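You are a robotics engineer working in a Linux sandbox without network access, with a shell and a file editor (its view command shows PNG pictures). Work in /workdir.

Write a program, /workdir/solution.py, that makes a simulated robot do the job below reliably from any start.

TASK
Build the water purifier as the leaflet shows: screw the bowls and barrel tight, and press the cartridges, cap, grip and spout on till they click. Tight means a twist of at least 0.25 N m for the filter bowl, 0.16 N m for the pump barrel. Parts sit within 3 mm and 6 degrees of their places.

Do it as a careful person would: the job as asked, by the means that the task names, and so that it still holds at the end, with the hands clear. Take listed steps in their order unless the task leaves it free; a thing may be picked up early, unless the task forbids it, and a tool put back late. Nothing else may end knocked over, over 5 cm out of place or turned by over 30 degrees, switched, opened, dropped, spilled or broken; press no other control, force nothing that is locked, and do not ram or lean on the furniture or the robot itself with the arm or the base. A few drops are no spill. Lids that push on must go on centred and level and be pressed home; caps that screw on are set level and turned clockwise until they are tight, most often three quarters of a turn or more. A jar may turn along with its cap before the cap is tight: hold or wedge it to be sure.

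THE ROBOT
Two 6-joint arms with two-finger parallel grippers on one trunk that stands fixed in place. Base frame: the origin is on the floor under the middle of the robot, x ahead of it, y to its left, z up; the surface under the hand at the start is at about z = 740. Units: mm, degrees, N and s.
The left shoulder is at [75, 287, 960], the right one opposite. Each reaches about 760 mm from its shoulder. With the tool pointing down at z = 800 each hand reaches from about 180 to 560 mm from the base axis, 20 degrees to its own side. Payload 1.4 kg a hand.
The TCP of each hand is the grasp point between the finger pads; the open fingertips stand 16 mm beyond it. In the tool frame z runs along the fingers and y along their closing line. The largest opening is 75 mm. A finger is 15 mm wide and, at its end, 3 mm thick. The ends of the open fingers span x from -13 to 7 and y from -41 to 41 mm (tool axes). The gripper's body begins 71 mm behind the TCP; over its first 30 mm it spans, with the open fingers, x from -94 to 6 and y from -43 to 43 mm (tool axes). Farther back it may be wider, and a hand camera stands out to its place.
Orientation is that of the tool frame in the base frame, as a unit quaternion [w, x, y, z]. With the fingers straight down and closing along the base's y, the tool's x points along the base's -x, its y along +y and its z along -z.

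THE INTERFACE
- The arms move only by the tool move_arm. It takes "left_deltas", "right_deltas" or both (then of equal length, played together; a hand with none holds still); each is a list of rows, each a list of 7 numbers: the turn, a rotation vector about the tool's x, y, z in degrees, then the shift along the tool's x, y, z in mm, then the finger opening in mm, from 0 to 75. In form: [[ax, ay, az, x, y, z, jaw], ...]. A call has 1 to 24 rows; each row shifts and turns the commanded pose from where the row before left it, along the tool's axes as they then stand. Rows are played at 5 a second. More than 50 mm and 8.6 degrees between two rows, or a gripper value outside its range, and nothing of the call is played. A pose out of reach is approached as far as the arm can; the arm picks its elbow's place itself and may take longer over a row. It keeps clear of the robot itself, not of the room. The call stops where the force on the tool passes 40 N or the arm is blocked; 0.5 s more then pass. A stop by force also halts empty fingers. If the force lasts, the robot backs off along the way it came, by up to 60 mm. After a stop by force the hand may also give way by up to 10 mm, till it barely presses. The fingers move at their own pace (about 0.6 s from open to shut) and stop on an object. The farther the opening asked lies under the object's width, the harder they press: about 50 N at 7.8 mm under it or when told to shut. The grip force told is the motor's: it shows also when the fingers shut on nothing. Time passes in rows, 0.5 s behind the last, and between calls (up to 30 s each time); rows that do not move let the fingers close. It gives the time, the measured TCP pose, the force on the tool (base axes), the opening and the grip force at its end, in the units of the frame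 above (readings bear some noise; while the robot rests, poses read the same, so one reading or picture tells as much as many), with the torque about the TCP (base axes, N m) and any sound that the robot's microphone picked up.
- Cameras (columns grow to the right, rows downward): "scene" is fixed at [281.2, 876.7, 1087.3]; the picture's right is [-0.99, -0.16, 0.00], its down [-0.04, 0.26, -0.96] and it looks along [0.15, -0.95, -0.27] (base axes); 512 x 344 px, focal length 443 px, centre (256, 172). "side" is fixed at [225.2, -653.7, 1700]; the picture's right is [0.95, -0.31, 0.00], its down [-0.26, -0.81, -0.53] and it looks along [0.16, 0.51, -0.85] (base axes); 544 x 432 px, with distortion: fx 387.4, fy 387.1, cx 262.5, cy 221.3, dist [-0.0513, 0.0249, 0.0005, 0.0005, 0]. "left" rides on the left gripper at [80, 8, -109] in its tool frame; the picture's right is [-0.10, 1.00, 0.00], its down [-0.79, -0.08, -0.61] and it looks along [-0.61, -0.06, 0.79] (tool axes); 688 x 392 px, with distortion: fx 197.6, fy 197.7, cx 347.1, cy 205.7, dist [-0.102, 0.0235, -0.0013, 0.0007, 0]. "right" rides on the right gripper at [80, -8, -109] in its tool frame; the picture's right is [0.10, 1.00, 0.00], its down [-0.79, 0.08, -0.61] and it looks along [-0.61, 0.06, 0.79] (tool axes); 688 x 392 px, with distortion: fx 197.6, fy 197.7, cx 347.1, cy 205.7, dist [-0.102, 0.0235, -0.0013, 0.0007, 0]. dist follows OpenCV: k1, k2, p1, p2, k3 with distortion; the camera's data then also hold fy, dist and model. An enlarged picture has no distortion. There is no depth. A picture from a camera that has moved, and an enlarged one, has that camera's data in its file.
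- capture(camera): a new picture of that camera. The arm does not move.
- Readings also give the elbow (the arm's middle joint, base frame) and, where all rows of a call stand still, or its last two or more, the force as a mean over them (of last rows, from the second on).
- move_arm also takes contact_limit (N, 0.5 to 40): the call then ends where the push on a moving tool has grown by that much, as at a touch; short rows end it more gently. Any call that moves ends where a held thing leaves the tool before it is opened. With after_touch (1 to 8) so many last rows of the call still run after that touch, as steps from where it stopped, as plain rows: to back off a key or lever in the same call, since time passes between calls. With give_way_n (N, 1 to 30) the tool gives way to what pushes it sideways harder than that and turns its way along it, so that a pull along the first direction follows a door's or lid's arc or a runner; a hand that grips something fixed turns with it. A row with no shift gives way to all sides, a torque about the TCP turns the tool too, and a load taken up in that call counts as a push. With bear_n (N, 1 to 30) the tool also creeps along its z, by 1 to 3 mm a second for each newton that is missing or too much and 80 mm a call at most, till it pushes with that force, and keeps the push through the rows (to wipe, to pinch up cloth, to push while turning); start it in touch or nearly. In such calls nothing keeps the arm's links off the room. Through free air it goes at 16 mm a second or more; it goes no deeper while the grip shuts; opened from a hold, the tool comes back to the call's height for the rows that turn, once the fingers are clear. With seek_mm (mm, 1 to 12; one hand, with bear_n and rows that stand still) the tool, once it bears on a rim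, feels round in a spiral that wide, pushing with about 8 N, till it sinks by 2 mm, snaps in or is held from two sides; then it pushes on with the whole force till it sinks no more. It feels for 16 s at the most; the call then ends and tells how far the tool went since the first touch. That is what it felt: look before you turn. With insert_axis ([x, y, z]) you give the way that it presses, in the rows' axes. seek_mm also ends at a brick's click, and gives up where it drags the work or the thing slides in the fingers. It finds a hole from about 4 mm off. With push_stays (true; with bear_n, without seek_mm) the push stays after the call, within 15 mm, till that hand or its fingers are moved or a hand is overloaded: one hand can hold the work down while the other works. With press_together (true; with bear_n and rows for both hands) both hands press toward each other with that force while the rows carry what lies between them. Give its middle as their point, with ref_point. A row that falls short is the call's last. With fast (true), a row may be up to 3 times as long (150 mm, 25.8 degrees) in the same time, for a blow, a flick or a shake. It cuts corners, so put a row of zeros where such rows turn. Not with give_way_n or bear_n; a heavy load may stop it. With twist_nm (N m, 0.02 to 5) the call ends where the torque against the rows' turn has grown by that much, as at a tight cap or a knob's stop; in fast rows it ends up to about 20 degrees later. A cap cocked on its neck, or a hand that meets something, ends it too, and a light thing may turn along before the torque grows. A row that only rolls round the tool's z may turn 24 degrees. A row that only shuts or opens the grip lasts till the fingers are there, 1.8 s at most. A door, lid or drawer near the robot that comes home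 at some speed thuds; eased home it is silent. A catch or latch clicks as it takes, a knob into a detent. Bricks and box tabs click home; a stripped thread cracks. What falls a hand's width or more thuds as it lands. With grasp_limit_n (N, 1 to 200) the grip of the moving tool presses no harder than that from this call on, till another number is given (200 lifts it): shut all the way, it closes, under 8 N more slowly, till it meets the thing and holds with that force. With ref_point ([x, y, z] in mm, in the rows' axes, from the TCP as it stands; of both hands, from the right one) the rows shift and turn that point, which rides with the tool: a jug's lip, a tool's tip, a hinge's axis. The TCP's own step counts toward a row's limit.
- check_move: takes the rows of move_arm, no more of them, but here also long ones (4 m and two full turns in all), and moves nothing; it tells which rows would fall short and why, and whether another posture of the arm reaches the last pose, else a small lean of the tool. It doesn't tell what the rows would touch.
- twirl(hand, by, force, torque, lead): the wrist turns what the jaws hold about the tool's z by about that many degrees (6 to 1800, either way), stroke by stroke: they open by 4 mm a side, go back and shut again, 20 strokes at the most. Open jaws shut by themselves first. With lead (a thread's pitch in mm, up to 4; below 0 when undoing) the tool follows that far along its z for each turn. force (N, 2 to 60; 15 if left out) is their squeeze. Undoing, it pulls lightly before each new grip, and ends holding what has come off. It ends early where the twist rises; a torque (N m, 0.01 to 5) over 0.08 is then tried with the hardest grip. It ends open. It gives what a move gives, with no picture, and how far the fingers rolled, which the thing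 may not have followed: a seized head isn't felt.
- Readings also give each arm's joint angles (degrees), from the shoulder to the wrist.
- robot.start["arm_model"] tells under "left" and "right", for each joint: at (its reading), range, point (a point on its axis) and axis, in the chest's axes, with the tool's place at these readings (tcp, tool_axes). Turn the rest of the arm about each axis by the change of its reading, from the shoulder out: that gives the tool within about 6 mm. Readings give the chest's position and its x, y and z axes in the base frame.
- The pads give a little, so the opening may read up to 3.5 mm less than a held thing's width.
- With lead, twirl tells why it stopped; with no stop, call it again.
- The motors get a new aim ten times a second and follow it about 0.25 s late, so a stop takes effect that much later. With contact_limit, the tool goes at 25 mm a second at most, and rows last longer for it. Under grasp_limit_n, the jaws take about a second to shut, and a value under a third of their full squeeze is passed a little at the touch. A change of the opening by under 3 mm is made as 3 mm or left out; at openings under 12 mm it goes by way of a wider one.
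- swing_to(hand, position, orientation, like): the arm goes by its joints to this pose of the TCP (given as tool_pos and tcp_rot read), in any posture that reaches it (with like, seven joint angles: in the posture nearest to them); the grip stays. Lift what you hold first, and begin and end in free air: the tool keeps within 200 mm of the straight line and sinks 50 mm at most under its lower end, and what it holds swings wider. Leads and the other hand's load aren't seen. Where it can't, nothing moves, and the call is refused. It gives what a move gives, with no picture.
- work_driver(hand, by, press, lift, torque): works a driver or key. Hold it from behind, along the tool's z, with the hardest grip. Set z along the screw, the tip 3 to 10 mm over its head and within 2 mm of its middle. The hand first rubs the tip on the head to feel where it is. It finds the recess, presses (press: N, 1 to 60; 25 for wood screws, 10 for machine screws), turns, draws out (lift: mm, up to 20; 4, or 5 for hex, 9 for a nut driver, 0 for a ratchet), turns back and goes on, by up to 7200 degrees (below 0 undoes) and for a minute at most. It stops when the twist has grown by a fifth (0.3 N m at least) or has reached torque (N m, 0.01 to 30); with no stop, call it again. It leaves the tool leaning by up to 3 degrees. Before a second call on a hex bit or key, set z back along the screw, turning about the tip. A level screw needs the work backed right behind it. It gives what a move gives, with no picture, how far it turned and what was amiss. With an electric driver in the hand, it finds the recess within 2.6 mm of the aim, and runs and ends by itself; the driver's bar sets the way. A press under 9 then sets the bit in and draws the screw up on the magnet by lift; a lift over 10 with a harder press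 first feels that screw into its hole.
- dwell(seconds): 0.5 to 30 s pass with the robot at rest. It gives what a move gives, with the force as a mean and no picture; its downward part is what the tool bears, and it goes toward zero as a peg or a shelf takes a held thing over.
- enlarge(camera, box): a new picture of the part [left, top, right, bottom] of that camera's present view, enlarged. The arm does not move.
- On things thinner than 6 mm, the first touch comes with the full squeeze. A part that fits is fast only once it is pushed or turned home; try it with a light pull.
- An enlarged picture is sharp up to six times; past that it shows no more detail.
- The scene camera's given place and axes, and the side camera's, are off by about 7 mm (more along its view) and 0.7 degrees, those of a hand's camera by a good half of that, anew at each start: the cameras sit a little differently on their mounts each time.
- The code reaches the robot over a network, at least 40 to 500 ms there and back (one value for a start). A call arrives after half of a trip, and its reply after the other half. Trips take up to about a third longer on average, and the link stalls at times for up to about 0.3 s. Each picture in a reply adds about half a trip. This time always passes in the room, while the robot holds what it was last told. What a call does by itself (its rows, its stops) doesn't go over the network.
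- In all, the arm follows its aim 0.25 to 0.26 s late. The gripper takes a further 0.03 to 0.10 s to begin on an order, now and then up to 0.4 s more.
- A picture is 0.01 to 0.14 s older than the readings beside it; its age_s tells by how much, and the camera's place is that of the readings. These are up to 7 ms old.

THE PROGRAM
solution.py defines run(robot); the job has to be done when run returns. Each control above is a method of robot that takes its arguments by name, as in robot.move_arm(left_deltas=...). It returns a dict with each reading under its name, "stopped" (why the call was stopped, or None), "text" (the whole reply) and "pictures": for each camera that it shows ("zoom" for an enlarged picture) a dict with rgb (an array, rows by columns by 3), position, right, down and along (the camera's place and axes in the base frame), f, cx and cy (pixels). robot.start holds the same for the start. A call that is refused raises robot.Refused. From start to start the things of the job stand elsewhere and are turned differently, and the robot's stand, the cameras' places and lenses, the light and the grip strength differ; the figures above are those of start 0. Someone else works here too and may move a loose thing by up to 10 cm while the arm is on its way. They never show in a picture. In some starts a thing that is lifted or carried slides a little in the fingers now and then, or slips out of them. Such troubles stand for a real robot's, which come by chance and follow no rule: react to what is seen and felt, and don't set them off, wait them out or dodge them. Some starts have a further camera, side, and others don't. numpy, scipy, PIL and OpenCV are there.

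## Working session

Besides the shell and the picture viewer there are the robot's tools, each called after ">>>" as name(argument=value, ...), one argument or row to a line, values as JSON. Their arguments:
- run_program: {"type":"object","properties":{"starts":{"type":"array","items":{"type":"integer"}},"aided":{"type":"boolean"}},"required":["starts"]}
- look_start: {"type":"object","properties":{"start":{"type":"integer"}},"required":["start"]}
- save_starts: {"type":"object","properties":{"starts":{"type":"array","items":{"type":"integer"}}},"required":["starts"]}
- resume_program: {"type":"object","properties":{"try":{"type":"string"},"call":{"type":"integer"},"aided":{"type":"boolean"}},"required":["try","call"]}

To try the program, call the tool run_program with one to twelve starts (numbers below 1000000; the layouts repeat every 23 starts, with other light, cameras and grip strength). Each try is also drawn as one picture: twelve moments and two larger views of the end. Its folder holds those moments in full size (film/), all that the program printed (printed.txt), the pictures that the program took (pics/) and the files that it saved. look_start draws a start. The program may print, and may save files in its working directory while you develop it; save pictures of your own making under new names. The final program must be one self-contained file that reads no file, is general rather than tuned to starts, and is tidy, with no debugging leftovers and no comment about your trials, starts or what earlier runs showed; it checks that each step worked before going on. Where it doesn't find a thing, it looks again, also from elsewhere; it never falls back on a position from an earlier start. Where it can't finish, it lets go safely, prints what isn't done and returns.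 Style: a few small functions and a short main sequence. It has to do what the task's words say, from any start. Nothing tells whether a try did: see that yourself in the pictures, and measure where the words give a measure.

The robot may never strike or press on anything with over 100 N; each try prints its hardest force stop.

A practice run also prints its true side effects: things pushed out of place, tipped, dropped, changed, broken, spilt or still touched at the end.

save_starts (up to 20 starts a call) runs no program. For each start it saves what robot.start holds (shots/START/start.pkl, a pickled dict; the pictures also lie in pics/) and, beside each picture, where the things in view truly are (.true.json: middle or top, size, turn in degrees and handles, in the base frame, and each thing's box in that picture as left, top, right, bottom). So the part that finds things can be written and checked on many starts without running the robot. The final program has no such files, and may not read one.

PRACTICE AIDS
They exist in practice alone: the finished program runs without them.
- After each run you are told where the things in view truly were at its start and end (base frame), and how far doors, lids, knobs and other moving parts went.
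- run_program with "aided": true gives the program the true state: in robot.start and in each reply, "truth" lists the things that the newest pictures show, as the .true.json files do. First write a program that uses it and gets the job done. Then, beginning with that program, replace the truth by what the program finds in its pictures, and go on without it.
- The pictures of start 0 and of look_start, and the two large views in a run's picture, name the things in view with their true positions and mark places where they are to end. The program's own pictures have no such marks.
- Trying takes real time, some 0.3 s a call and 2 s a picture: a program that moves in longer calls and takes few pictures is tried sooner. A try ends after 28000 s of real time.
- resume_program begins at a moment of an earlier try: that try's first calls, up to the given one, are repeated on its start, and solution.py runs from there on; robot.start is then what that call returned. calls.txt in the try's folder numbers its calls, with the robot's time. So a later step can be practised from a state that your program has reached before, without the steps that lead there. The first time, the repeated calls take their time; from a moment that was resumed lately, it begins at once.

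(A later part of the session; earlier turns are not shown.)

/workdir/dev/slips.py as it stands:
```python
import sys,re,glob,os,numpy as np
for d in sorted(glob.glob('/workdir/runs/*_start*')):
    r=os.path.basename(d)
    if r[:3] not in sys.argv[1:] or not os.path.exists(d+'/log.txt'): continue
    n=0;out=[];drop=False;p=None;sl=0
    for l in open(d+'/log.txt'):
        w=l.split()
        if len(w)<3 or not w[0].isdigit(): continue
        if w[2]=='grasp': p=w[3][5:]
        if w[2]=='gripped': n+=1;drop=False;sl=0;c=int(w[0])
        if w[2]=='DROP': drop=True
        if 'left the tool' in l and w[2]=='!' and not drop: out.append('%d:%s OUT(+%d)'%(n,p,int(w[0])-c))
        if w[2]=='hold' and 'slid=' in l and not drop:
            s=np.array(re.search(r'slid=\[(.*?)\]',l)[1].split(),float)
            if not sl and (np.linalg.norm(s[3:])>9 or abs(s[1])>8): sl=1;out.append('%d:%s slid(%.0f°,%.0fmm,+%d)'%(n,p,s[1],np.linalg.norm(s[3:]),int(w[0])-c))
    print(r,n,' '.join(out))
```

>>> run_program(
  starts=[28,57,69,70,72,75,77,78,79,82,94,96],
)

```text
start 28: the program ran to its end; ended at 1870 s after 1125 calls; force stops 0; side effects: none; picture: runs/053_start28/film.png
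truly, at the start (base frame, mm): bowl seal middle [450.0, -338.0, 752.0], turned -90.0 degrees; bowl seal middle [450.0, -422.0, 752.0], turned -90.0 degrees; pump piston middle [560.0, 160.0, 806.0], turned -90.0 degrees; sediment cartridge middle [617.0, -194.0, 756.0], turned 6.0 degrees; carbon cartridge middle [322.0, -473.0, 756.0], turned -34.0 degrees; filter bowl middle [651.0, -330.0, 767.0], turned -155.0 degrees; filter bowl middle [520.0, -407.0, 767.0], turned -119.0 degrees; pump barrel middle [627.0, -66.0, 756.0], turned 81.0 degrees; barrel cap middle [424.0, -63.0, 747.0], turned 99.0 degrees; pump grip middle [455.0, 377.0, 755.0], turned 132.0 degrees; purifier spout middle [673.0, 195.0, 747.0], turned 173.0 degrees
truly, at the end (base frame, mm): bowl seal middle [510.0, -56.0, 768.0], turned -73.0 degrees; bowl seal middle [510.0, -141.0, 768.0], turned -30.0 degrees; pump piston middle [510.0, 25.0, 842.0], turned -103.0 degrees; sediment cartridge middle [510.0, -55.0, 824.0], turned -107.0 degrees; carbon cartridge middle [510.0, -140.0, 825.0], turned -145.0 degrees; filter bowl middle [510.0, -55.0, 824.0], turned 140.0 degrees; filter bowl middle [510.0, -140.0, 824.0], turned -119.0 degrees; pump barrel middle [510.0, 25.0, 816.0], turned -178.0 degrees; barrel cap middle [510.0, 25.0, 865.0], turned 149.0 degrees; pump grip middle [510.0, 25.0, 909.0], turned 146.0 degrees; purifier spout middle [510.0, -225.0, 811.0], turned -91.0 degrees
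Trying again: the barrel slipped out of the fingers.
The purifier is built.

start 57: the program ran to its end; ended at 6337 s after 3507 calls; force stops 0; side effects: none; picture: runs/053_start57/film.png
truly, at the start (base frame, mm): bowl seal middle [450.0, -388.0, 752.0], turned -90.0 degrees; bowl seal middle [450.0, -472.0, 752.0], turned -90.0 degrees; pump piston middle [560.0, 110.0, 806.0], turned -90.0 degrees; sediment cartridge middle [720.0, -470.0, 756.0], turned 126.0 degrees; carbon cartridge middle [264.0, -315.0, 756.0], turned -80.0 degrees; filter bowl middle [613.0, -216.0, 767.0], turned -108.0 degrees; filter bowl middle [586.0, -370.0, 767.0], turned -138.0 degrees; pump barrel middle [630.0, -61.0, 756.0], turned 164.0 degrees; barrel cap middle [383.0, -176.0, 747.0], turned 50.0 degrees; pump grip middle [467.0, 89.0, 755.0], turned -166.0 degrees; purifier spout middle [362.0, 43.0, 747.0], turned 177.0 degrees
truly, at the end (base frame, mm): bowl seal middle [510.0, -105.0, 768.0], turned -82.0 degrees; bowl seal middle [510.0, -190.0, 768.0], turned -56.0 degrees; pump piston middle [560.0, 110.0, 806.0], turned -90.0 degrees; sediment cartridge middle [510.0, -105.0, 824.0], turned 73.0 degrees; carbon cartridge middle [510.0, -190.0, 824.0], turned 154.0 degrees; filter bowl middle [510.0, -105.0, 824.0], turned -110.0 degrees; filter bowl middle [510.0, -190.0, 824.0], turned -123.0 degrees; pump barrel middle [491.0, -23.0, 820.0], turned 172.0 degrees; barrel cap middle [383.0, -176.0, 747.0], turned 50.0 degrees; pump grip middle [467.0, 89.0, 755.0], turned -166.0 degrees; purifier spout middle [362.0, 43.0, 747.0], turned 177.0 degrees; leaflet middle [877.0, -80.0, 873.0], turned -88.0 degrees
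Trying again: the barrel slipped out of the fingers.
Trying again: the barrel could not be got hold of.
Trying again: the barrel cannot be reached.
Trying again: the barrel cannot be reached.
Trying again: the barrel cannot be reached.
Trying again: the barrel could not be got hold of.
Trying again: the barrel could not be got hold of.
EXC n k['why'] and NR[NOW[0]]>3: raise RuntimeError('dev: given up')
                                                                       ^^^^^^^^^^^^^^^^^^^^^^^^^^^^^^^^^^^
RuntimeError: dev: given up

start 69: the program ran to its end; ended at 2242 s after 1069 calls; force stops 0; side effects: none; picture: runs/053_start69/film.png
truly, at the start (base frame, mm): bowl seal middle [450.0, -288.0, 752.0], turned -90.0 degrees; bowl seal middle [450.0, -372.0, 752.0], turned -90.0 degrees; pump piston middle [560.0, 210.0, 806.0], turned -90.0 degrees; sediment cartridge middle [383.0, -9.0, 756.0], turned -63.0 degrees; carbon cartridge middle [615.0, 27.0, 756.0], turned -49.0 degrees; filter bowl middle [381.0, -492.0, 767.0], turned 25.0 degrees; filter bowl middle [543.0, -371.0, 767.0], turned 85.0 degrees; pump barrel middle [302.0, 174.0, 756.0], turned -18.0 degrees; barrel cap middle [380.0, 353.0, 747.0], turned 163.0 degrees; pump grip middle [415.0, 178.0, 755.0], turned -10.0 degrees; purifier spout middle [672.0, -201.0, 747.0], turned -150.0 degrees
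truly, at the end (base frame, mm): bowl seal middle [509.0, -91.0, 768.0], turned -68.0 degrees; bowl seal middle [509.0, -5.0, 768.0], turned -45.0 degrees; pump piston middle [510.0, 75.0, 842.0], turned -106.0 degrees; sediment cartridge middle [510.0, -5.0, 824.0], turned 162.0 degrees; carbon cartridge middle [511.0, -90.0, 824.0], turned 139.0 degrees; filter bowl middle [510.0, -90.0, 824.0], turned -133.0 degrees; filter bowl middle [510.0, -5.0, 824.0], turned 176.0 degrees; pump barrel middle [510.0, 75.0, 816.0], turned 129.0 degrees; barrel cap middle [510.0, 75.0, 865.0], turned -166.0 degrees; pump grip middle [510.0, 75.0, 909.0], turned 45.0 degrees; purifier spout middle [510.0, -175.0, 811.0], turned -91.0 degrees
Trying again: the spout slipped out of the fingers.
The purifier is built.

start 70: the program ran to its end; ended at 2084 s after 1060 calls; force stops 0; side effects: none; picture: runs/053_start70/film.png
truly, at the start (base frame, mm): bowl seal middle [450.0, -188.0, 752.0], turned -90.0 degrees; bowl seal middle [450.0, -272.0, 752.0], turned -90.0 degrees; pump piston middle [560.0, 310.0, 806.0], turned -90.0 degrees; sediment cartridge middle [422.0, -71.0, 756.0], turned 31.0 degrees; carbon cartridge middle [568.0, -220.0, 756.0], turned -117.0 degrees; filter bowl middle [622.0, 120.0, 767.0], turned -17.0 degrees; filter bowl middle [630.0, 9.0, 767.0], turned 8.0 degrees; pump barrel middle [521.0, 251.0, 756.0], turned -17.0 degrees; barrel cap middle [369.0, 371.0, 747.0], turned -33.0 degrees; pump grip middle [512.0, 403.0, 755.0], turned 12.0 degrees; purifier spout middle [426.0, 53.0, 747.0], turned 78.0 degrees
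truly, at the end (base frame, mm): bowl seal middle [510.0, 95.0, 768.0], turned -128.0 degrees; bowl seal middle [510.0, 10.0, 768.0], turned -70.0 degrees; pump piston middle [511.0, 175.0, 842.0], turned -129.0 degrees; sediment cartridge middle [510.0, 94.0, 824.0], turned 152.0 degrees; carbon cartridge middle [510.0, 10.0, 824.0], turned -65.0 degrees; filter bowl middle [510.0, 10.0, 824.0], turned 104.0 degrees; filter bowl middle [510.0, 95.0, 824.0], turned 107.0 degrees; pump barrel middle [510.0, 175.0, 816.0], turned 110.0 degrees; barrel cap middle [510.0, 175.0, 865.0], turned -101.0 degrees; pump grip middle [511.0, 175.0, 909.0], turned 25.0 degrees; purifier spout middle [510.0, -75.0, 811.0], turned -90.0 degrees
The purifier is built.

start 72: the program ran to its end; ended at 2356 s after 1282 calls; force stops 0; side effects: none; picture: runs/053_start72/film.png
truly, at the start (base frame, mm): bowl seal middle [450.0, -88.0, 752.0], turned -90.0 degrees; bowl seal middle [450.0, -172.0, 752.0], turned -90.0 degrees; pump piston middle [560.0, 410.0, 806.0], turned -90.0 degrees; sediment cartridge middle [645.0, 24.0, 756.0], turned 123.0 degrees; carbon cartridge middle [623.0, -245.0, 756.0], turned -66.0 degrees; filter bowl middle [416.0, 96.0, 767.0], turned -133.0 degrees; filter bowl middle [445.0, -320.0, 767.0], turned 30.0 degrees; pump barrel middle [659.0, 259.0, 756.0], turned -171.0 degrees; barrel cap middle [481.0, 410.0, 747.0], turned -114.0 degrees; pump grip middle [648.0, 429.0, 755.0], turned 29.0 degrees; purifier spout middle [369.0, 370.0, 747.0], turned 109.0 degrees
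truly, at the end (base frame, mm): bowl seal middle [510.0, 110.0, 768.0], turned -138.0 degrees; bowl seal middle [510.0, 195.0, 768.0], turned -130.0 degrees; pump piston middle [510.0, 275.0, 842.0], turned -75.0 degrees; sediment cartridge middle [510.0, 195.0, 824.0], turned -158.0 degrees; carbon cartridge middle [510.0, 110.0, 824.0], turned -70.0 degrees; filter bowl middle [510.0, 195.0, 824.0], turned -179.0 degrees; filter bowl middle [510.0, 110.0, 824.0], turned -113.0 degrees; pump barrel middle [510.0, 275.0, 816.0], turned 153.0 degrees; barrel cap middle [510.0, 275.0, 865.0], turned 147.0 degrees; pump grip middle [510.0, 275.0, 909.0], turned 17.0 degrees; purifier spout middle [509.0, 25.0, 811.0], turned -92.0 degrees
Trying again: the barrel slipped out of the fingers.
Trying again: the spout slipped out of the fingers.
The purifier is built.

start 75: the program ran to its end; ended at 1866 s after 1099 calls; force stops 0; side effects: none; picture: runs/053_start75/film.png
truly, at the start (base frame, mm): bowl seal middle [450.0, -188.0, 752.0], turned -90.0 degrees; bowl seal middle [450.0, -272.0, 752.0], turned -90.0 degrees; pump piston middle [560.0, 310.0, 806.0], turned -90.0 degrees; sediment cartridge middle [311.0, -117.0, 756.0], turned 173.0 degrees; carbon cartridge middle [709.0, -66.0, 756.0], turned -12.0 degrees; filter bowl middle [649.0, 160.0, 767.0], turned -1.0 degrees; filter bowl middle [550.0, -305.0, 767.0], turned 2.0 degrees; pump barrel middle [680.0, 58.0, 756.0], turned -27.0 degrees; barrel cap middle [363.0, 279.0, 747.0], turned 75.0 degrees; pump grip middle [446.0, 123.0, 755.0], turned -127.0 degrees; purifier spout middle [582.0, -28.0, 747.0], turned -17.0 degrees
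truly, at the end (base frame, mm): bowl seal middle [510.0, 95.0, 768.0], turned -27.0 degrees; bowl seal middle [510.0, 9.0, 768.0], turned -41.0 degrees; pump piston middle [510.0, 175.0, 842.0], turned -105.0 degrees; sediment cartridge middle [509.0, 95.0, 824.0], turned -153.0 degrees; carbon cartridge middle [510.0, 10.0, 825.0], turned -175.0 degrees; filter bowl middle [510.0, 95.0, 824.0], turned 136.0 degrees; filter bowl middle [510.0, 10.0, 824.0], turned 16.0 degrees; pump barrel middle [510.0, 175.0, 816.0], turned 127.0 degrees; barrel cap middle [510.0, 175.0, 865.0], turned 130.0 degrees; pump grip middle [510.0, 175.0, 909.0], turned -152.0 degrees; purifier spout middle [509.0, -75.0, 811.0], turned -93.0 degrees
The purifier is built.

start 77: the program ran to its end; ended at 2173 s after 1243 calls; force stops 0; side effects: none; picture: runs/053_start77/film.png
truly, at the start (base frame, mm): bowl seal middle [450.0, -288.0, 752.0], turned -90.0 degrees; bowl seal middle [450.0, -372.0, 752.0], turned -90.0 degrees; pump piston middle [560.0, 210.0, 806.0], turned -90.0 degrees; sediment cartridge middle [777.0, -368.0, 756.0], turned -107.0 degrees; carbon cartridge middle [427.0, -133.0, 756.0], turned -5.0 degrees; filter bowl middle [571.0, -229.0, 767.0], turned 164.0 degrees; filter bowl middle [624.0, -47.0, 767.0], turned 95.0 degrees; pump barrel middle [397.0, 29.0, 756.0], turned 64.0 degrees; barrel cap middle [443.0, 198.0, 747.0], turned 37.0 degrees; pump grip middle [650.0, 211.0, 755.0], turned 32.0 degrees; purifier spout middle [490.0, 414.0, 747.0], turned -3.0 degrees
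truly, at the end (base frame, mm): bowl seal middle [509.0, -91.0, 768.0], turned -61.0 degrees; bowl seal middle [510.0, -5.0, 768.0], turned -44.0 degrees; pump piston middle [510.0, 75.0, 842.0], turned -104.0 degrees; sediment cartridge middle [510.0, -6.0, 824.0], turned -104.0 degrees; carbon cartridge middle [510.0, -92.0, 825.0], turned -116.0 degrees; filter bowl middle [510.0, -90.0, 824.0], turned -167.0 degrees; filter bowl middle [510.0, -5.0, 824.0], turned 121.0 degrees; pump barrel middle [510.0, 75.0, 816.0], turned 155.0 degrees; barrel cap middle [510.0, 75.0, 865.0], turned -6.0 degrees; pump grip middle [510.0, 75.0, 909.0], turned 9.0 degrees; purifier spout middle [510.0, -175.0, 811.0], turned -91.0 degrees
The purifier is built.

start 78: the program ran to its end; ended at 1956 s after 1071 calls; force stops 0; side effects: none; picture: runs/053_start78/film.png
truly, at the start (base frame, mm): bowl seal middle [450.0, -288.0, 752.0], turned -90.0 degrees; bowl seal middle [450.0, -372.0, 752.0], turned -90.0 degrees; pump piston middle [560.0, 210.0, 806.0], turned -90.0 degrees; sediment cartridge middle [484.0, -487.0, 756.0], turned -31.0 degrees; carbon cartridge middle [637.0, -284.0, 756.0], turned -6.0 degrees; filter bowl middle [612.0, -196.0, 767.0], turned 21.0 degrees; filter bowl middle [633.0, -411.0, 767.0], turned 118.0 degrees; pump barrel middle [296.0, -8.0, 756.0], turned 96.0 degrees; barrel cap middle [291.0, 379.0, 747.0], turned 15.0 degrees; pump grip middle [409.0, 282.0, 755.0], turned 70.0 degrees; purifier spout middle [431.0, 31.0, 747.0], turned 133.0 degrees
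truly, at the end (base frame, mm): bowl seal middle [510.0, -6.0, 768.0], turned -42.0 degrees; bowl seal middle [509.0, -90.0, 768.0], turned -75.0 degrees; pump piston middle [510.0, 75.0, 842.0], turned -110.0 degrees; sediment cartridge middle [510.0, -5.0, 824.0], turned -115.0 degrees; carbon cartridge middle [510.0, -91.0, 824.0], turned -114.0 degrees; filter bowl middle [510.0, -5.0, 824.0], turned -29.0 degrees; filter bowl middle [510.0, -90.0, 824.0], turned -101.0 degrees; pump barrel middle [510.0, 75.0, 816.0], turned 143.0 degrees; barrel cap middle [510.0, 75.0, 865.0], turned 46.0 degrees; pump grip middle [510.0, 75.0, 909.0], turned 115.0 degrees; purifier spout middle [510.0, -175.0, 811.0], turned -90.0 degrees
The purifier is built.

start 79: the program ran to its end; ended at 1801 s after 1023 calls; force stops 0; side effects: none; picture: runs/053_start79/film.png
truly, at the start (base frame, mm): bowl seal middle [450.0, -388.0, 752.0], turned -90.0 degrees; bowl seal middle [450.0, -472.0, 752.0], turned -90.0 degrees; pump piston middle [560.0, 110.0, 806.0], turned -90.0 degrees; sediment cartridge middle [443.0, -284.0, 757.0], turned -151.0 degrees; carbon cartridge middle [695.0, -203.0, 756.0], turned -69.0 degrees; filter bowl middle [697.0, -58.0, 767.0], turned 90.0 degrees; filter bowl middle [287.0, -362.0, 767.0], turned 11.0 degrees; pump barrel middle [598.0, -16.0, 756.0], turned 12.0 degrees; barrel cap middle [396.0, 55.0, 747.0], turned 13.0 degrees; pump grip middle [526.0, 284.0, 755.0], turned 149.0 degrees; purifier spout middle [258.0, 62.0, 747.0], turned -139.0 degrees
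truly, at the end (base frame, mm): bowl seal middle [509.0, -191.0, 768.0], turned -64.0 degrees; bowl seal middle [510.0, -106.0, 768.0], turned -89.0 degrees; pump piston middle [510.0, -25.0, 842.0], turned -109.0 degrees; sediment cartridge middle [510.0, -106.0, 824.0], turned -102.0 degrees; carbon cartridge middle [510.0, -191.0, 824.0], turned -156.0 degrees; filter bowl middle [510.0, -105.0, 824.0], turned 178.0 degrees; filter bowl middle [510.0, -190.0, 824.0], turned -139.0 degrees; pump barrel middle [510.0, -25.0, 816.0], turned 36.0 degrees; barrel cap middle [510.0, -25.0, 865.0], turned -35.0 degrees; pump grip middle [510.0, -25.0, 909.0], turned 154.0 degrees; purifier spout middle [510.0, -275.0, 811.0], turned -90.0 degrees
The purifier is built.

start 82: the program ran to its end; ended at 1935 s after 1091 calls; force stops 1, the hardest at 40 N; side effects: none; picture: runs/053_start82/film.png
truly, at the start (base frame, mm): bowl seal middle [450.0, -388.0, 752.0], turned -90.0 degrees; bowl seal middle [450.0, -472.0, 752.0], turned -90.0 degrees; pump piston middle [560.0, 110.0, 806.0], turned -90.0 degrees; sediment cartridge middle [578.0, -396.0, 757.0], turned -105.0 degrees; carbon cartridge middle [548.0, -328.0, 757.0], turned -70.0 degrees; filter bowl middle [670.0, -273.0, 767.0], turned 77.0 degrees; filter bowl middle [560.0, -533.0, 767.0], turned 122.0 degrees; pump barrel middle [299.0, 71.0, 756.0], turned -7.0 degrees; barrel cap middle [446.0, -164.0, 747.0], turned -90.0 degrees; pump grip middle [706.0, -35.0, 755.0], turned 146.0 degrees; purifier spout middle [344.0, -91.0, 747.0], turned -58.0 degrees
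truly, at the end (base frame, mm): bowl seal middle [510.0, -190.0, 768.0], turned -79.0 degrees; bowl seal middle [510.0, -105.0, 768.0], turned -91.0 degrees; pump piston middle [510.0, -25.0, 842.0], turned -110.0 degrees; sediment cartridge middle [511.0, -106.0, 825.0], turned 177.0 degrees; carbon cartridge middle [509.0, -191.0, 824.0], turned -11.0 degrees; filter bowl middle [510.0, -105.0, 824.0], turned -133.0 degrees; filter bowl middle [510.0, -190.0, 824.0], turned -148.0 degrees; pump barrel middle [510.0, -25.0, 816.0], turned 14.0 degrees; barrel cap middle [510.0, -25.0, 865.0], turned -99.0 degrees; pump grip middle [510.0, -25.0, 909.0], turned 142.0 degrees; purifier spout middle [510.0, -275.0, 811.0], turned -89.0 degrees
The purifier is built.

start 94: the program ran to its end; ended at 2429 s after 1545 calls; force stops 0; side effects: none; picture: runs/053_start94/film.png
truly, at the start (base frame, mm): bowl seal middle [500.0, -288.0, 752.0], turned -90.0 degrees; bowl seal middle [500.0, -372.0, 752.0], turned -90.0 degrees; pump piston middle [610.0, 210.0, 806.0], turned -90.0 degrees; sediment cartridge middle [611.0, -280.0, 756.0], turned -104.0 degrees; carbon cartridge middle [423.0, -98.0, 756.0], turned -29.0 degrees; filter bowl middle [640.0, -72.0, 767.0], turned -82.0 degrees; filter bowl middle [425.0, -472.0, 767.0], turned -46.0 degrees; pump barrel middle [451.0, 238.0, 756.0], turned 45.0 degrees; barrel cap middle [389.0, 0.0, 747.0], turned -22.0 degrees; pump grip middle [722.0, 67.0, 755.0], turned 97.0 degrees; purifier spout middle [592.0, 306.0, 747.0], turned -20.0 degrees
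truly, at the end (base frame, mm): bowl seal middle [560.0, -90.0, 768.0], turned -74.0 degrees; bowl seal middle [560.0, -5.0, 768.0], turned -48.0 degrees; pump piston middle [610.0, 210.0, 806.0], turned -90.0 degrees; sediment cartridge middle [560.0, -5.0, 824.0], turned 160.0 degrees; carbon cartridge middle [559.0, -91.0, 824.0], turned -151.0 degrees; filter bowl middle [560.0, -5.0, 824.0], turned -142.0 degrees; filter bowl middle [560.0, -90.0, 824.0], turned -141.0 degrees; pump barrel middle [475.0, 81.0, 769.0], turned 64.0 degrees; barrel cap middle [389.0, 0.0, 747.0], turned -22.0 degrees; pump grip middle [478.0, 374.0, 755.0], turned 63.0 degrees; purifier spout middle [592.0, 306.0, 747.0], turned -20.0 degrees
Trying again: the barrel slipped out of the fingers.
Trying again: not to be found: barrel.
Trying again: not to be found: barrel.
Trying again: not to be found: barrel.
EXC n k['why'] and NR[NOW[0]]>3: raise RuntimeError('dev: given up')
                                                                       ^^^^^^^^^^^^^^^^^^^^^^^^^^^^^^^^^^^
RuntimeError: dev: given up

start 96: the program ran to its end; ended at 1946 s after 1098 calls; force stops 0; side effects: none; picture: runs/053_start96/film.png
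truly, at the start (base frame, mm): bowl seal middle [450.0, -188.0, 752.0], turned -90.0 degrees; bowl seal middle [450.0, -272.0, 752.0], turned -90.0 degrees; pump piston middle [560.0, 310.0, 806.0], turned -90.0 degrees; sediment cartridge middle [546.0, -396.0, 756.0], turned -1.0 degrees; carbon cartridge middle [548.0, -239.0, 756.0], turned -24.0 degrees; filter bowl middle [662.0, -378.0, 767.0], turned 126.0 degrees; filter bowl middle [647.0, -210.0, 767.0], turned 104.0 degrees; pump barrel middle [661.0, 34.0, 756.0], turned -25.0 degrees; barrel cap middle [452.0, 96.0, 747.0], turned -168.0 degrees; pump grip middle [610.0, 179.0, 755.0], turned -146.0 degrees; purifier spout middle [317.0, 209.0, 747.0], turned -147.0 degrees
truly, at the end (base frame, mm): bowl seal middle [510.0, 95.0, 768.0], turned -124.0 degrees; bowl seal middle [510.0, 10.0, 768.0], turned -70.0 degrees; pump piston middle [509.0, 175.0, 842.0], turned -120.0 degrees; sediment cartridge middle [510.0, 95.0, 824.0], turned 156.0 degrees; carbon cartridge middle [510.0, 10.0, 824.0], turned -117.0 degrees; filter bowl middle [510.0, 10.0, 824.0], turned -144.0 degrees; filter bowl middle [510.0, 95.0, 824.0], turned 4.0 degrees; pump barrel middle [510.0, 175.0, 816.0], turned 158.0 degrees; barrel cap middle [510.0, 175.0, 865.0], turned 137.0 degrees; pump grip middle [509.0, 175.0, 909.0], turned -105.0 degrees; purifier spout middle [511.0, -75.0, 811.0], turned -88.0 degrees
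Trying again: the sediment cartridge slipped out of the fingers.
Trying again: the spout slipped out of the fingers.
The purifier is built.
```

```bash
cd /workdir; cat dev/lg.sh; python3 dev/slips.py 053 | cut -c1-220; grep -n "=== barrel" runs/053_start57/log.txt runs/053_start94/log.txt; grep -n RETRY runs/053_start57/log.txt runs/053_start94/log.txt | cut -c1-150
```

```text
#!/bin/sh
# lg.sh RUN from to [exclude regex]
awk -v a=$2 -v b=$3 '$1+0>=a && $1+0<=b' /workdir/runs/$1/log.txt | grep -Ev "^[0-9]+ [0-9]+s (${4:-sight|hold|push|line up|look_again|at grasp|creep})" | cut -c1-${W:-190}
053_start28 20 10:bowl slid(-1°,9mm,+5) 13:barrel OUT(+125)
053_start57 12 3:seal slid(9°,1mm,+5)
053_start69 20 18:spout OUT(+1)
053_start70 18 
053_start72 22 13:barrel OUT(+4) 20:spout OUT(+1)
053_start75 20 
053_start77 19 
053_start78 18 
053_start79 18 
053_start82 20 
053_start94 13 
053_start96 21 5:sediment OUT(+1) 19:spout OUT(+1)
runs/053_start57/log.txt:344:624 1330s === barrel 
runs/053_start94/log.txt:400:705 1295s === barrel 
runs/053_start57/log.txt:390:693 1461s RETRY why=the barrel slipped out of the fingers
runs/053_start57/log.txt:495:1518 2886s RETRY why=the barrel could not be got hold of
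runs/053_start57/log.txt:516:1676 3148s RETRY why=the barrel cannot be reached
runs/053_start57/log.txt:549:1917 3574s RETRY why=the barrel cannot be reached
runs/053_start57/log.txt:568:2070 3824s RETRY why=the barrel cannot be reached
runs/053_start57/log.txt:653:2711 4954s RETRY why=the barrel could not be got hold of
runs/053_start57/log.txt:754:3507 6337s RETRY why=the barrel could not be got hold of
runs/053_start57/log.txt:764:    note('RETRY', why=str(failure))
runs/053_start94/log.txt:434:757 1388s RETRY why=the barrel slipped out of the fingers
runs/053_start94/log.txt:460:1003 1726s RETRY why=not to be found: barrel
runs/053_start94/log.txt:495:1319 2141s RETRY why=not to be found: barrel
runs/053_start94/log.txt:517:1545 2424s RETRY why=not to be found: barrel
runs/053_start94/log.txt:527:    note('RETRY', why=str(failure))
```

View /workdir/runs/053_start57/film.png

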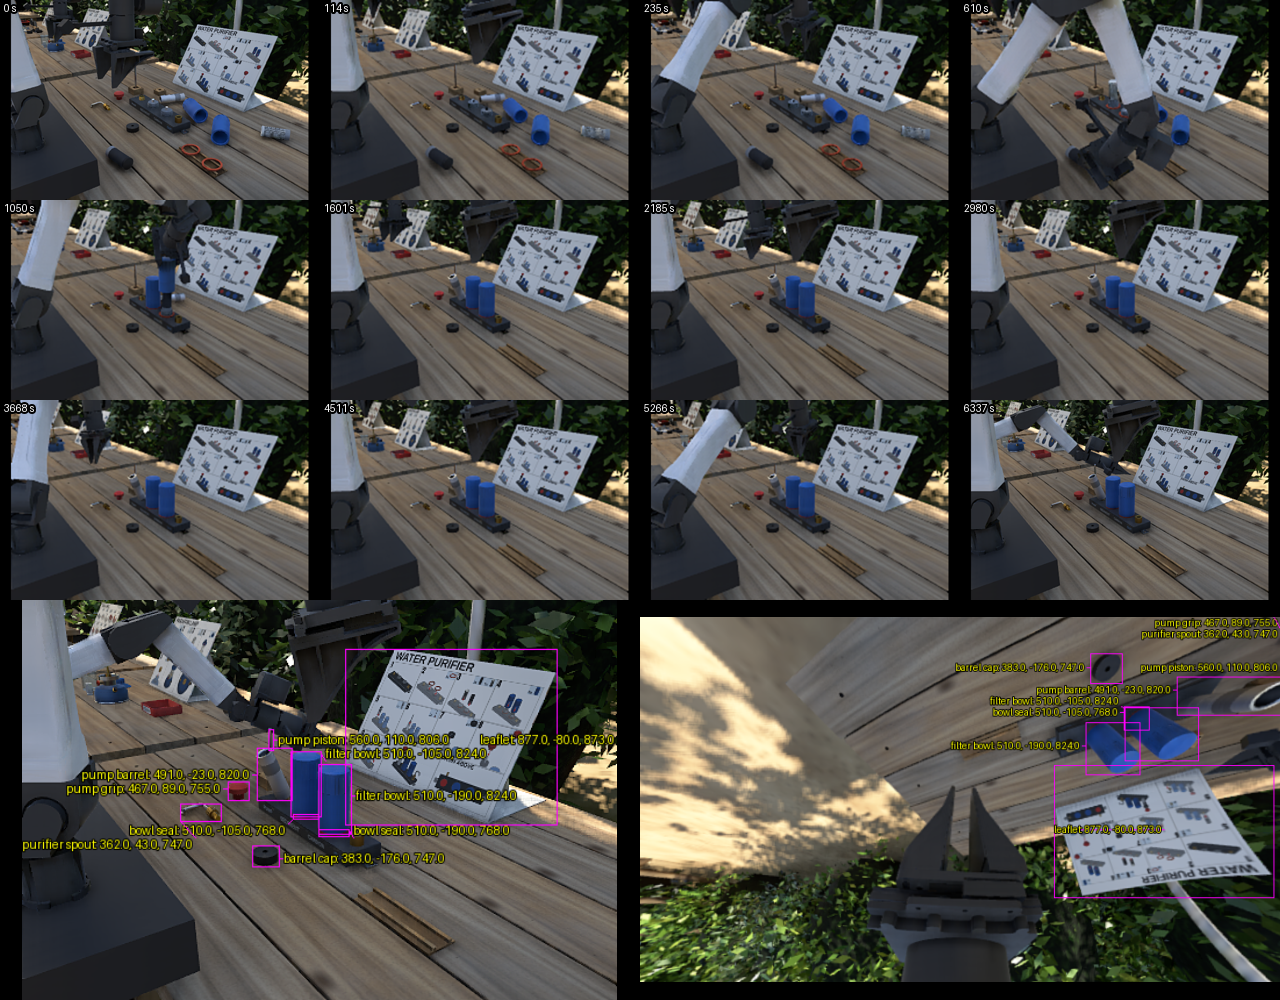

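View /workdir/runs/053_start94/film.png

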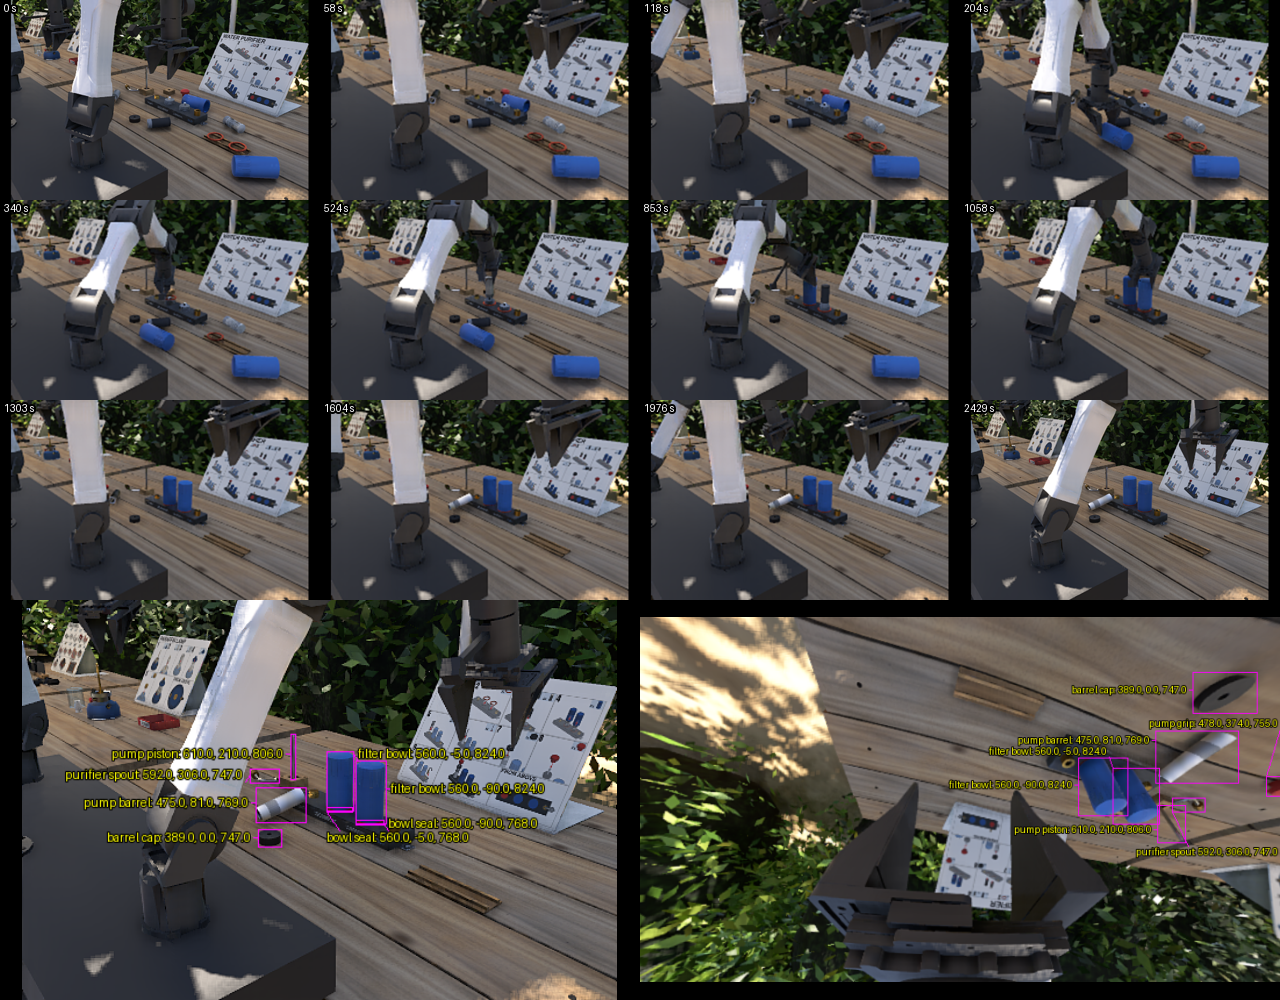

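```bash
cd /workdir; W=170 sh dev/lg.sh 053_start57 624 720 'xxx' | tail -48; echo; W=170 sh dev/lg.sh 053_start94 705 780 'xxx'| tail -36
```

```text
630 1344s look_again #116 score=0.45 mark=0.67 off=[0.0 0.1 -0.0 -0.4 0.5 0.3]
631 1346s at grasp off=[-0.4 -0.5 0.4 -3.2 2.0 0.9] stopped=None
632 1348s gripped gap=30.70 width=32.50
634 1350s hold #117 met=0.74 off=[-0.3 0.1 -0.4 -1.0 -0.4 0.7] slid=[0.1 0.7 -0.8 2.3 -0.0 -0.1]
636 1357s hold #118 met=0.58 off=[-0.1 0.4 -0.1 -1.0 -0.2 0.3] slid=[0.3 0.9 -0.5 2.4 -0.1 -0.4]
638 1361s push F=0 left=8.39 at=[-0.0 -0.3 0.1 2.1 0.8] read=[-0.4 -0.1 2.0]
639 1362s push F=0.00 left=5.75 at=[-0.0 -0.4 0.3 2.5 1.0] read=[0.1 -0.3 1.2]
640 1363s push F=0.00 left=5.17 at=[-0.1 -0.5 0.2 3.0 0.7] read=[-0.1 0.8 2.7]
641 1365s push F=1.00 left=4.60 at=[-0.4 -0.5 0.4 3.3 0.5] read=[-1.3 0.8 4.0]
642 1366s set down off=[-0.4 -0.6 0.6 -0.4 4.1 -0.8]
644 1370s grasp part=barrel cost=13.42 arm=right hold=0 askew=0 gap=46.50 tilt=65.00
646 1376s look_again #119 score=0.80 mark=1.39 off=[-0.1 -0.0 0.5 2.2 0.7 1.8]
649 1380s look_again #120 score=0.75 mark=1.52 off=[-0.2 -0.0 0.3 0.5 1.4 0.3]
650 1382s at grasp off=[-0.2 0.0 0.1 -0.8 2.0 -1.2] stopped=None
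651 1383s gripped gap=30.40 width=32.50
653 1386s hold #121 met=0.71 off=[0.1 -2.9 -0.1 -2.3 -0.1 4.9] slid=[0.3 -2.9 -0.2 0.8 0.1 2.2]
656 1397s hold #122 met=0.72 off=[-0.1 -1.6 0.2 2.9 0.5 5.7] slid=[0.2 -4.6 0.0 5.0 0.2 5.9]
658 1401s push F=0 left=10.83 at=[0.2 -0.6 -0.1 1.9 2.9] read=[0.0 0.0 -0.3]
659 1402s push F=1.00 left=10.30 at=[0.3 -0.5 0.0 1.8 3.0] read=[-2.0 -3.9 2.3]
660 1404s set down off=[-0.9 -0.2 -0.1 3.8 -2.6 6.8]
662 1407s grasp part=barrel cost=7.26 arm=right hold=0 askew=0 gap=46.50 tilt=35.00
664 1412s look_again #123 score=0.46 mark=1.00 off=[0.5 0.5 0.0 3.5 2.6 5.6]
667 1415s look_again #124 score=0.44 mark=0.86 off=[0.2 0.0 -0.4 -0.5 -0.1 0.2]
668 1418s at grasp off=[0.2 0.4 0.1 2.2 -2.0 0.2] stopped=None
669 1420s gripped gap=30.70 width=32.50
671 1422s hold #125 met=0.67 off=[0.7 0.2 -0.5 0.9 -1.0 -1.1] slid=[0.5 -0.2 -0.6 -1.6 0.2 -1.2]
674 1430s hold #126 met=0.75 off=[0.0 0.4 -0.0 0.5 0.0 -0.2] slid=[0.5 0.2 -0.6 -1.6 0.3 -1.1]
674 1430s sight #127 met=0.64 off=[0.1 -0.2 -0.2 2.6 -1.6 3.4]
674 1430s line up off=[-0.4 0.5 0.0 -1.7 1.6 0.6]
676 1433s hold #128 met=0.76 off=[-0.0 0.4 0.0 0.4 0.0 -0.2] slid=[0.5 0.2 -0.6 -1.6 0.3 -1.1]
676 1433s sight #129 met=0.70 off=[0.2 0.2 -0.2 1.0 -0.5 -0.2]
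676 1433s line up off=[-0.1 -0.3 -0.1 -0.5 0.2 0.8]
677 1436s push F=0 left=20.51 at=[0.4 -0.1 0.2 -0.2 0.7] read=[2.5 2.8 0.1]
678 1437s push F=2.20 left=16.34 at=[0.2 0.7 0.7 -5.1 0.4] read=[3.8 3.9 -0.1]
679 1438s push F=0.52 left=15.69 at=[0.7 -0.0 0.6 -1.5 1.9] read=[1.9 2.9 -0.4]
680 1439s push F=2.37 left=15.29 at=[0.7 0.1 0.6 -2.2 1.6] read=[1.7 0.6 0.6]
681 1441s push F=4.48 left=14.24 at=[0.7 0.1 0.6 -2.0 1.2] read=[-0.2 -0.9 1.4]
682 1442s push F=5.00 left=13.26 at=[0.9 0.1 0.4 -1.2 0.6] read=[2.5 1.1 0.8]
683 1443s push F=5.00 left=12.97 at=[0.8 0.1 0.5 -1.6 0.8] read=[0.2 0.2 0.8]
685 1445s hold #130 met=0.72 off=[-0.0 0.3 0.0 0.4 0.1 -0.2] slid=[0.5 0.1 -0.6 -1.6 0.3 -1.2]
685 1445s sight #131 met=0.68 off=[-0.0 0.1 0.0 -0.2 0.7 0.0]
685 1445s entered off=[0.9 -0.1 0.6 -0.6 -0.1 10.5] mouth=14
687 1450s stroke start=0.00 end=-22.96 tz=0.03 f=[-4.3 -3.5 0.1] droop=10.04 off=[0.2 1.1 -0.0 -5.6 1.1 2.5]
693 1461s RETRY why=the barrel slipped out of the fingers
699 1475s sight #132 met=0.71 off=[-0.1 -0.1 -0.1 -0.8 0.4 -0.9]
699 1475s placed #133 met=0.27 off=[-0.1 -0.2 48.5 0.3 0.1 3.8]
702 1486s sight #134 met=0.59 off=[0.4 -0.2 -0.1 1.6 0.1 0.6]
702 1486s placed #135 met=0.16 off=[0.1 0.2 48.5 -0.3 0.2 6.4]

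712 1312s at grasp off=[-0.5 0.4 0.1 3.6 1.4 1.2] stopped=None
713 1314s gripped gap=31.50 width=32.50
715 1316s hold #137 met=0.73 off=[0.2 0.4 0.5 0.1 -0.8 -0.0] slid=[0.7 0.0 0.3 -3.8 -0.0 -1.8]
718 1324s hold #138 met=0.79 off=[0.2 0.5 0.4 0.0 -0.7 0.4] slid=[0.6 0.2 0.3 -3.9 -0.0 -1.6]
720 1327s push F=0 left=8.12 at=[-0.0 -0.5 0.1 1.9 -0.3] read=[-1.7 0.5 0.7]
721 1328s push F=1.00 left=6.88 at=[-0.1 -0.5 0.1 2.2 -0.3] read=[-1.8 0.5 1.8]
722 1330s push F=1.00 left=6.97 at=[-0.1 -0.5 0.1 2.2 -0.5] read=[-0.3 -0.2 1.3]
723 1330s set down off=[-0.8 -0.2 -0.0 0.1 -3.4 3.3]
725 1334s grasp part=barrel cost=7.38 arm=left hold=0 askew=0 gap=46.50 tilt=35.00
728 1343s look_again #139 score=0.44 mark=0.85 off=[0.4 0.3 0.0 3.3 0.5 -0.5]
731 1346s look_again #140 score=0.50 mark=0.67 off=[0.1 0.0 -0.0 0.3 -0.4 -0.1]
732 1348s at grasp off=[0.3 0.2 -0.1 1.0 -1.5 -1.2] stopped=None
733 1349s gripped gap=31.20 width=32.50
735 1350s hold #141 met=0.73 off=[-0.3 0.2 0.2 -0.0 0.5 -0.5] slid=[-0.6 0.0 0.3 -1.3 -0.2 0.8]
739 1359s hold #142 met=0.68 off=[-0.2 0.7 0.2 0.5 0.3 -0.7] slid=[-0.5 0.5 0.3 -1.4 -0.1 1.1]
739 1359s sight #143 met=0.58 off=[0.0 0.2 -0.1 0.4 -1.6 0.3]
739 1359s line up off=[0.2 0.8 -0.4 -1.1 1.9 -1.3]
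741 1362s hold #144 met=0.69 off=[-0.2 0.6 0.2 0.4 0.3 -0.6] slid=[-0.5 0.4 0.3 -1.4 -0.1 1.1]
741 1362s sight #145 met=0.60 off=[0.0 -0.1 0.0 -0.2 -0.0 0.1]
741 1362s line up off=[0.1 0.1 -0.3 -1.0 -0.4 -0.3]
742 1364s push F=0 left=18.31 at=[-0.2 -0.4 -0.0 -0.1 -1.3] read=[0.5 -0.1 -2.3]
743 1365s push F=1.10 left=14.65 at=[-0.0 -0.1 0.4 -2.0 0.0] read=[-0.9 0.8 -0.4]
744 1366s push F=0.00 left=15.70 at=[-0.3 -0.6 0.4 0.7 -1.1] read=[-0.1 0.3 -1.2]
745 1367s push F=2.50 left=14.74 at=[0.0 -0.3 0.4 -1.6 0.3] read=[1.8 -0.3 -0.6]
746 1368s push F=4.04 left=14.33 at=[-0.1 -0.4 0.4 -1.1 0.0] read=[-0.9 1.5 0.7]
747 1369s push F=5.00 left=14.34 at=[-0.0 -0.5 0.4 -1.0 0.1] read=[2.0 -0.3 2.2]
749 1371s hold #146 met=0.70 off=[-0.2 0.4 0.1 0.2 0.3 -0.5] slid=[-0.5 0.2 0.3 -1.4 -0.2 1.0]
749 1371s sight #147 met=0.58 off=[-0.2 -0.2 -0.1 0.7 -0.4 -1.1]
749 1371s entered off=[0.0 -0.6 0.8 -0.8 0.5 11.6] mouth=14
751 1377s stroke start=0.00 end=-48.12 tz=0.08 f=[-8.6 1.6 1.6] droop=12.76 off=[0.9 1.4 0.0 -5.5 0.6 4.1]
757 1388s RETRY why=the barrel slipped out of the fingers
762 1395s sight #148 met=0.62 off=[0.1 0.1 -0.1 0.1 0.0 1.1]
762 1395s placed #149 met=0.07 off=[-0.0 0.1 48.1 -0.1 -0.2 13.0]
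765 1404s sight #150 met=0.38 off=[0.0 0.1 -0.0 0.2 2.2 -0.2]
765 1404s placed #151 met=0.11 off=[-0.0 0.0 48.1 -0.0 -0.0 8.8]
779 1425s look_again #152 score=0.85 mark=1 off=[-0.0 0.0 -0.0 -1.2 1.9 0.4]
```

```bash
cd /workdir; sed -n 686,696p runs/053_start57/calls.txt | cut -c1-330; echo; sed -n 750,760p runs/053_start94/calls.txt | cut -c1-330; echo; grep -n "=== barrel" runs/053_start28/log.txt;  grep -B14 -A6 RETRY runs/053_start28/log.txt | cut -c1-170
```

```text
686 1447.7 s move_arm
687 1450.2 s move_arm
688 1451.5 s move_arm
689 1452.8 s move_arm
690 1454.3 s move_arm
691 1458.0 s move_arm
692 1459.2 s move_arm
693 1460.7 s move_arm
694 1461.8 s move_arm
695 1463.1 s move_arm
696 1465.2 s move_arm

750 1373.5 s move_arm
751 1376.6 s move_arm
752 1377.9 s move_arm
753 1379.2 s move_arm
754 1380.7 s move_arm
755 1385.8 s move_arm
756 1387.2 s move_arm
757 1388.5 s move_arm
758 1389.4 s move_arm
759 1390.4 s move_arm
760 1392.3 s move_arm

366:647 1130s === barrel 
820 1454s creep angle=33.01 tz=0.24 f=[-0.3 -2.4 1.9]
821 1455s creep angle=32.65 tz=0.25 f=[3.0 -3.0 2.3]
822 1456s creep angle=31.86 tz=0.34 f=[5.7 -5.1 3.0]
823 1457s creep angle=31.17 tz=0.30 f=[4.8 -2.9 2.9]
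824 1458s creep angle=30.80 tz=0.28 f=[-1.1 -0.7 1.5]
825 1459s creep angle=29.72 tz=0.32 f=[2.7 -2.3 1.7]
826 1460s creep angle=28.77 tz=0.36 f=[-0.2 -1.0 3.0]
833 1470s ! stopped=stopped in row 4 (left hand): the torque grew by the amount asked; the commanded pose is now the measured one sound=['stopped in row 4 (left hand): th
833 1470s stroke start=75.52 end=67.93 tz=-0.14 f=[-2.5 1.4 -0.8] droop=-2.70 off=[0.0 -0.4 -0.0 1.2 1.8 -1.3]
834 1471s creep angle=67.70 tz=-0.04 f=[1.3 -1.5 0.1]
835 1472s creep angle=67.70 tz=0.25 f=[1.8 -1.9 4.4]
836 1473s creep angle=67.31 tz=0.51 f=[2.3 -3.3 4.2]
837 1474s creep angle=66.57 tz=0.50 f=[3.9 -5.3 4.6]
845 1490s ! stopped=stopped in row 3 (left hand): the held thing left the tool; the commanded pose is now the measured one sound=['stopped in row 3 (left hand): the held 
845 1490s RETRY why=the barrel slipped out of the fingers
850 1496s sight #140 met=0.49 off=[-0.1 0.1 0.5 -0.7 1.9 0.6]
850 1496s placed #141 met=0.77 off=[-0.1 -0.2 -42.2 0.4 -0.3 0.2]
850 1496s grasp part=barrel cost=6.46 arm=right hold=0 askew=0 gap=46.50 tilt=25.00
853 1506s sight #142 met=0.69 off=[0.1 0.1 0.1 2.8 4.0 -2.9]
853 1506s placed #143 met=0.76 off=[0.5 0.2 -42.2 -1.1 0.3 3.9]
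856 1508s sight #144 met=0.87 off=[0.6 0.2 0.0 1.7 -1.6 2.5]
```

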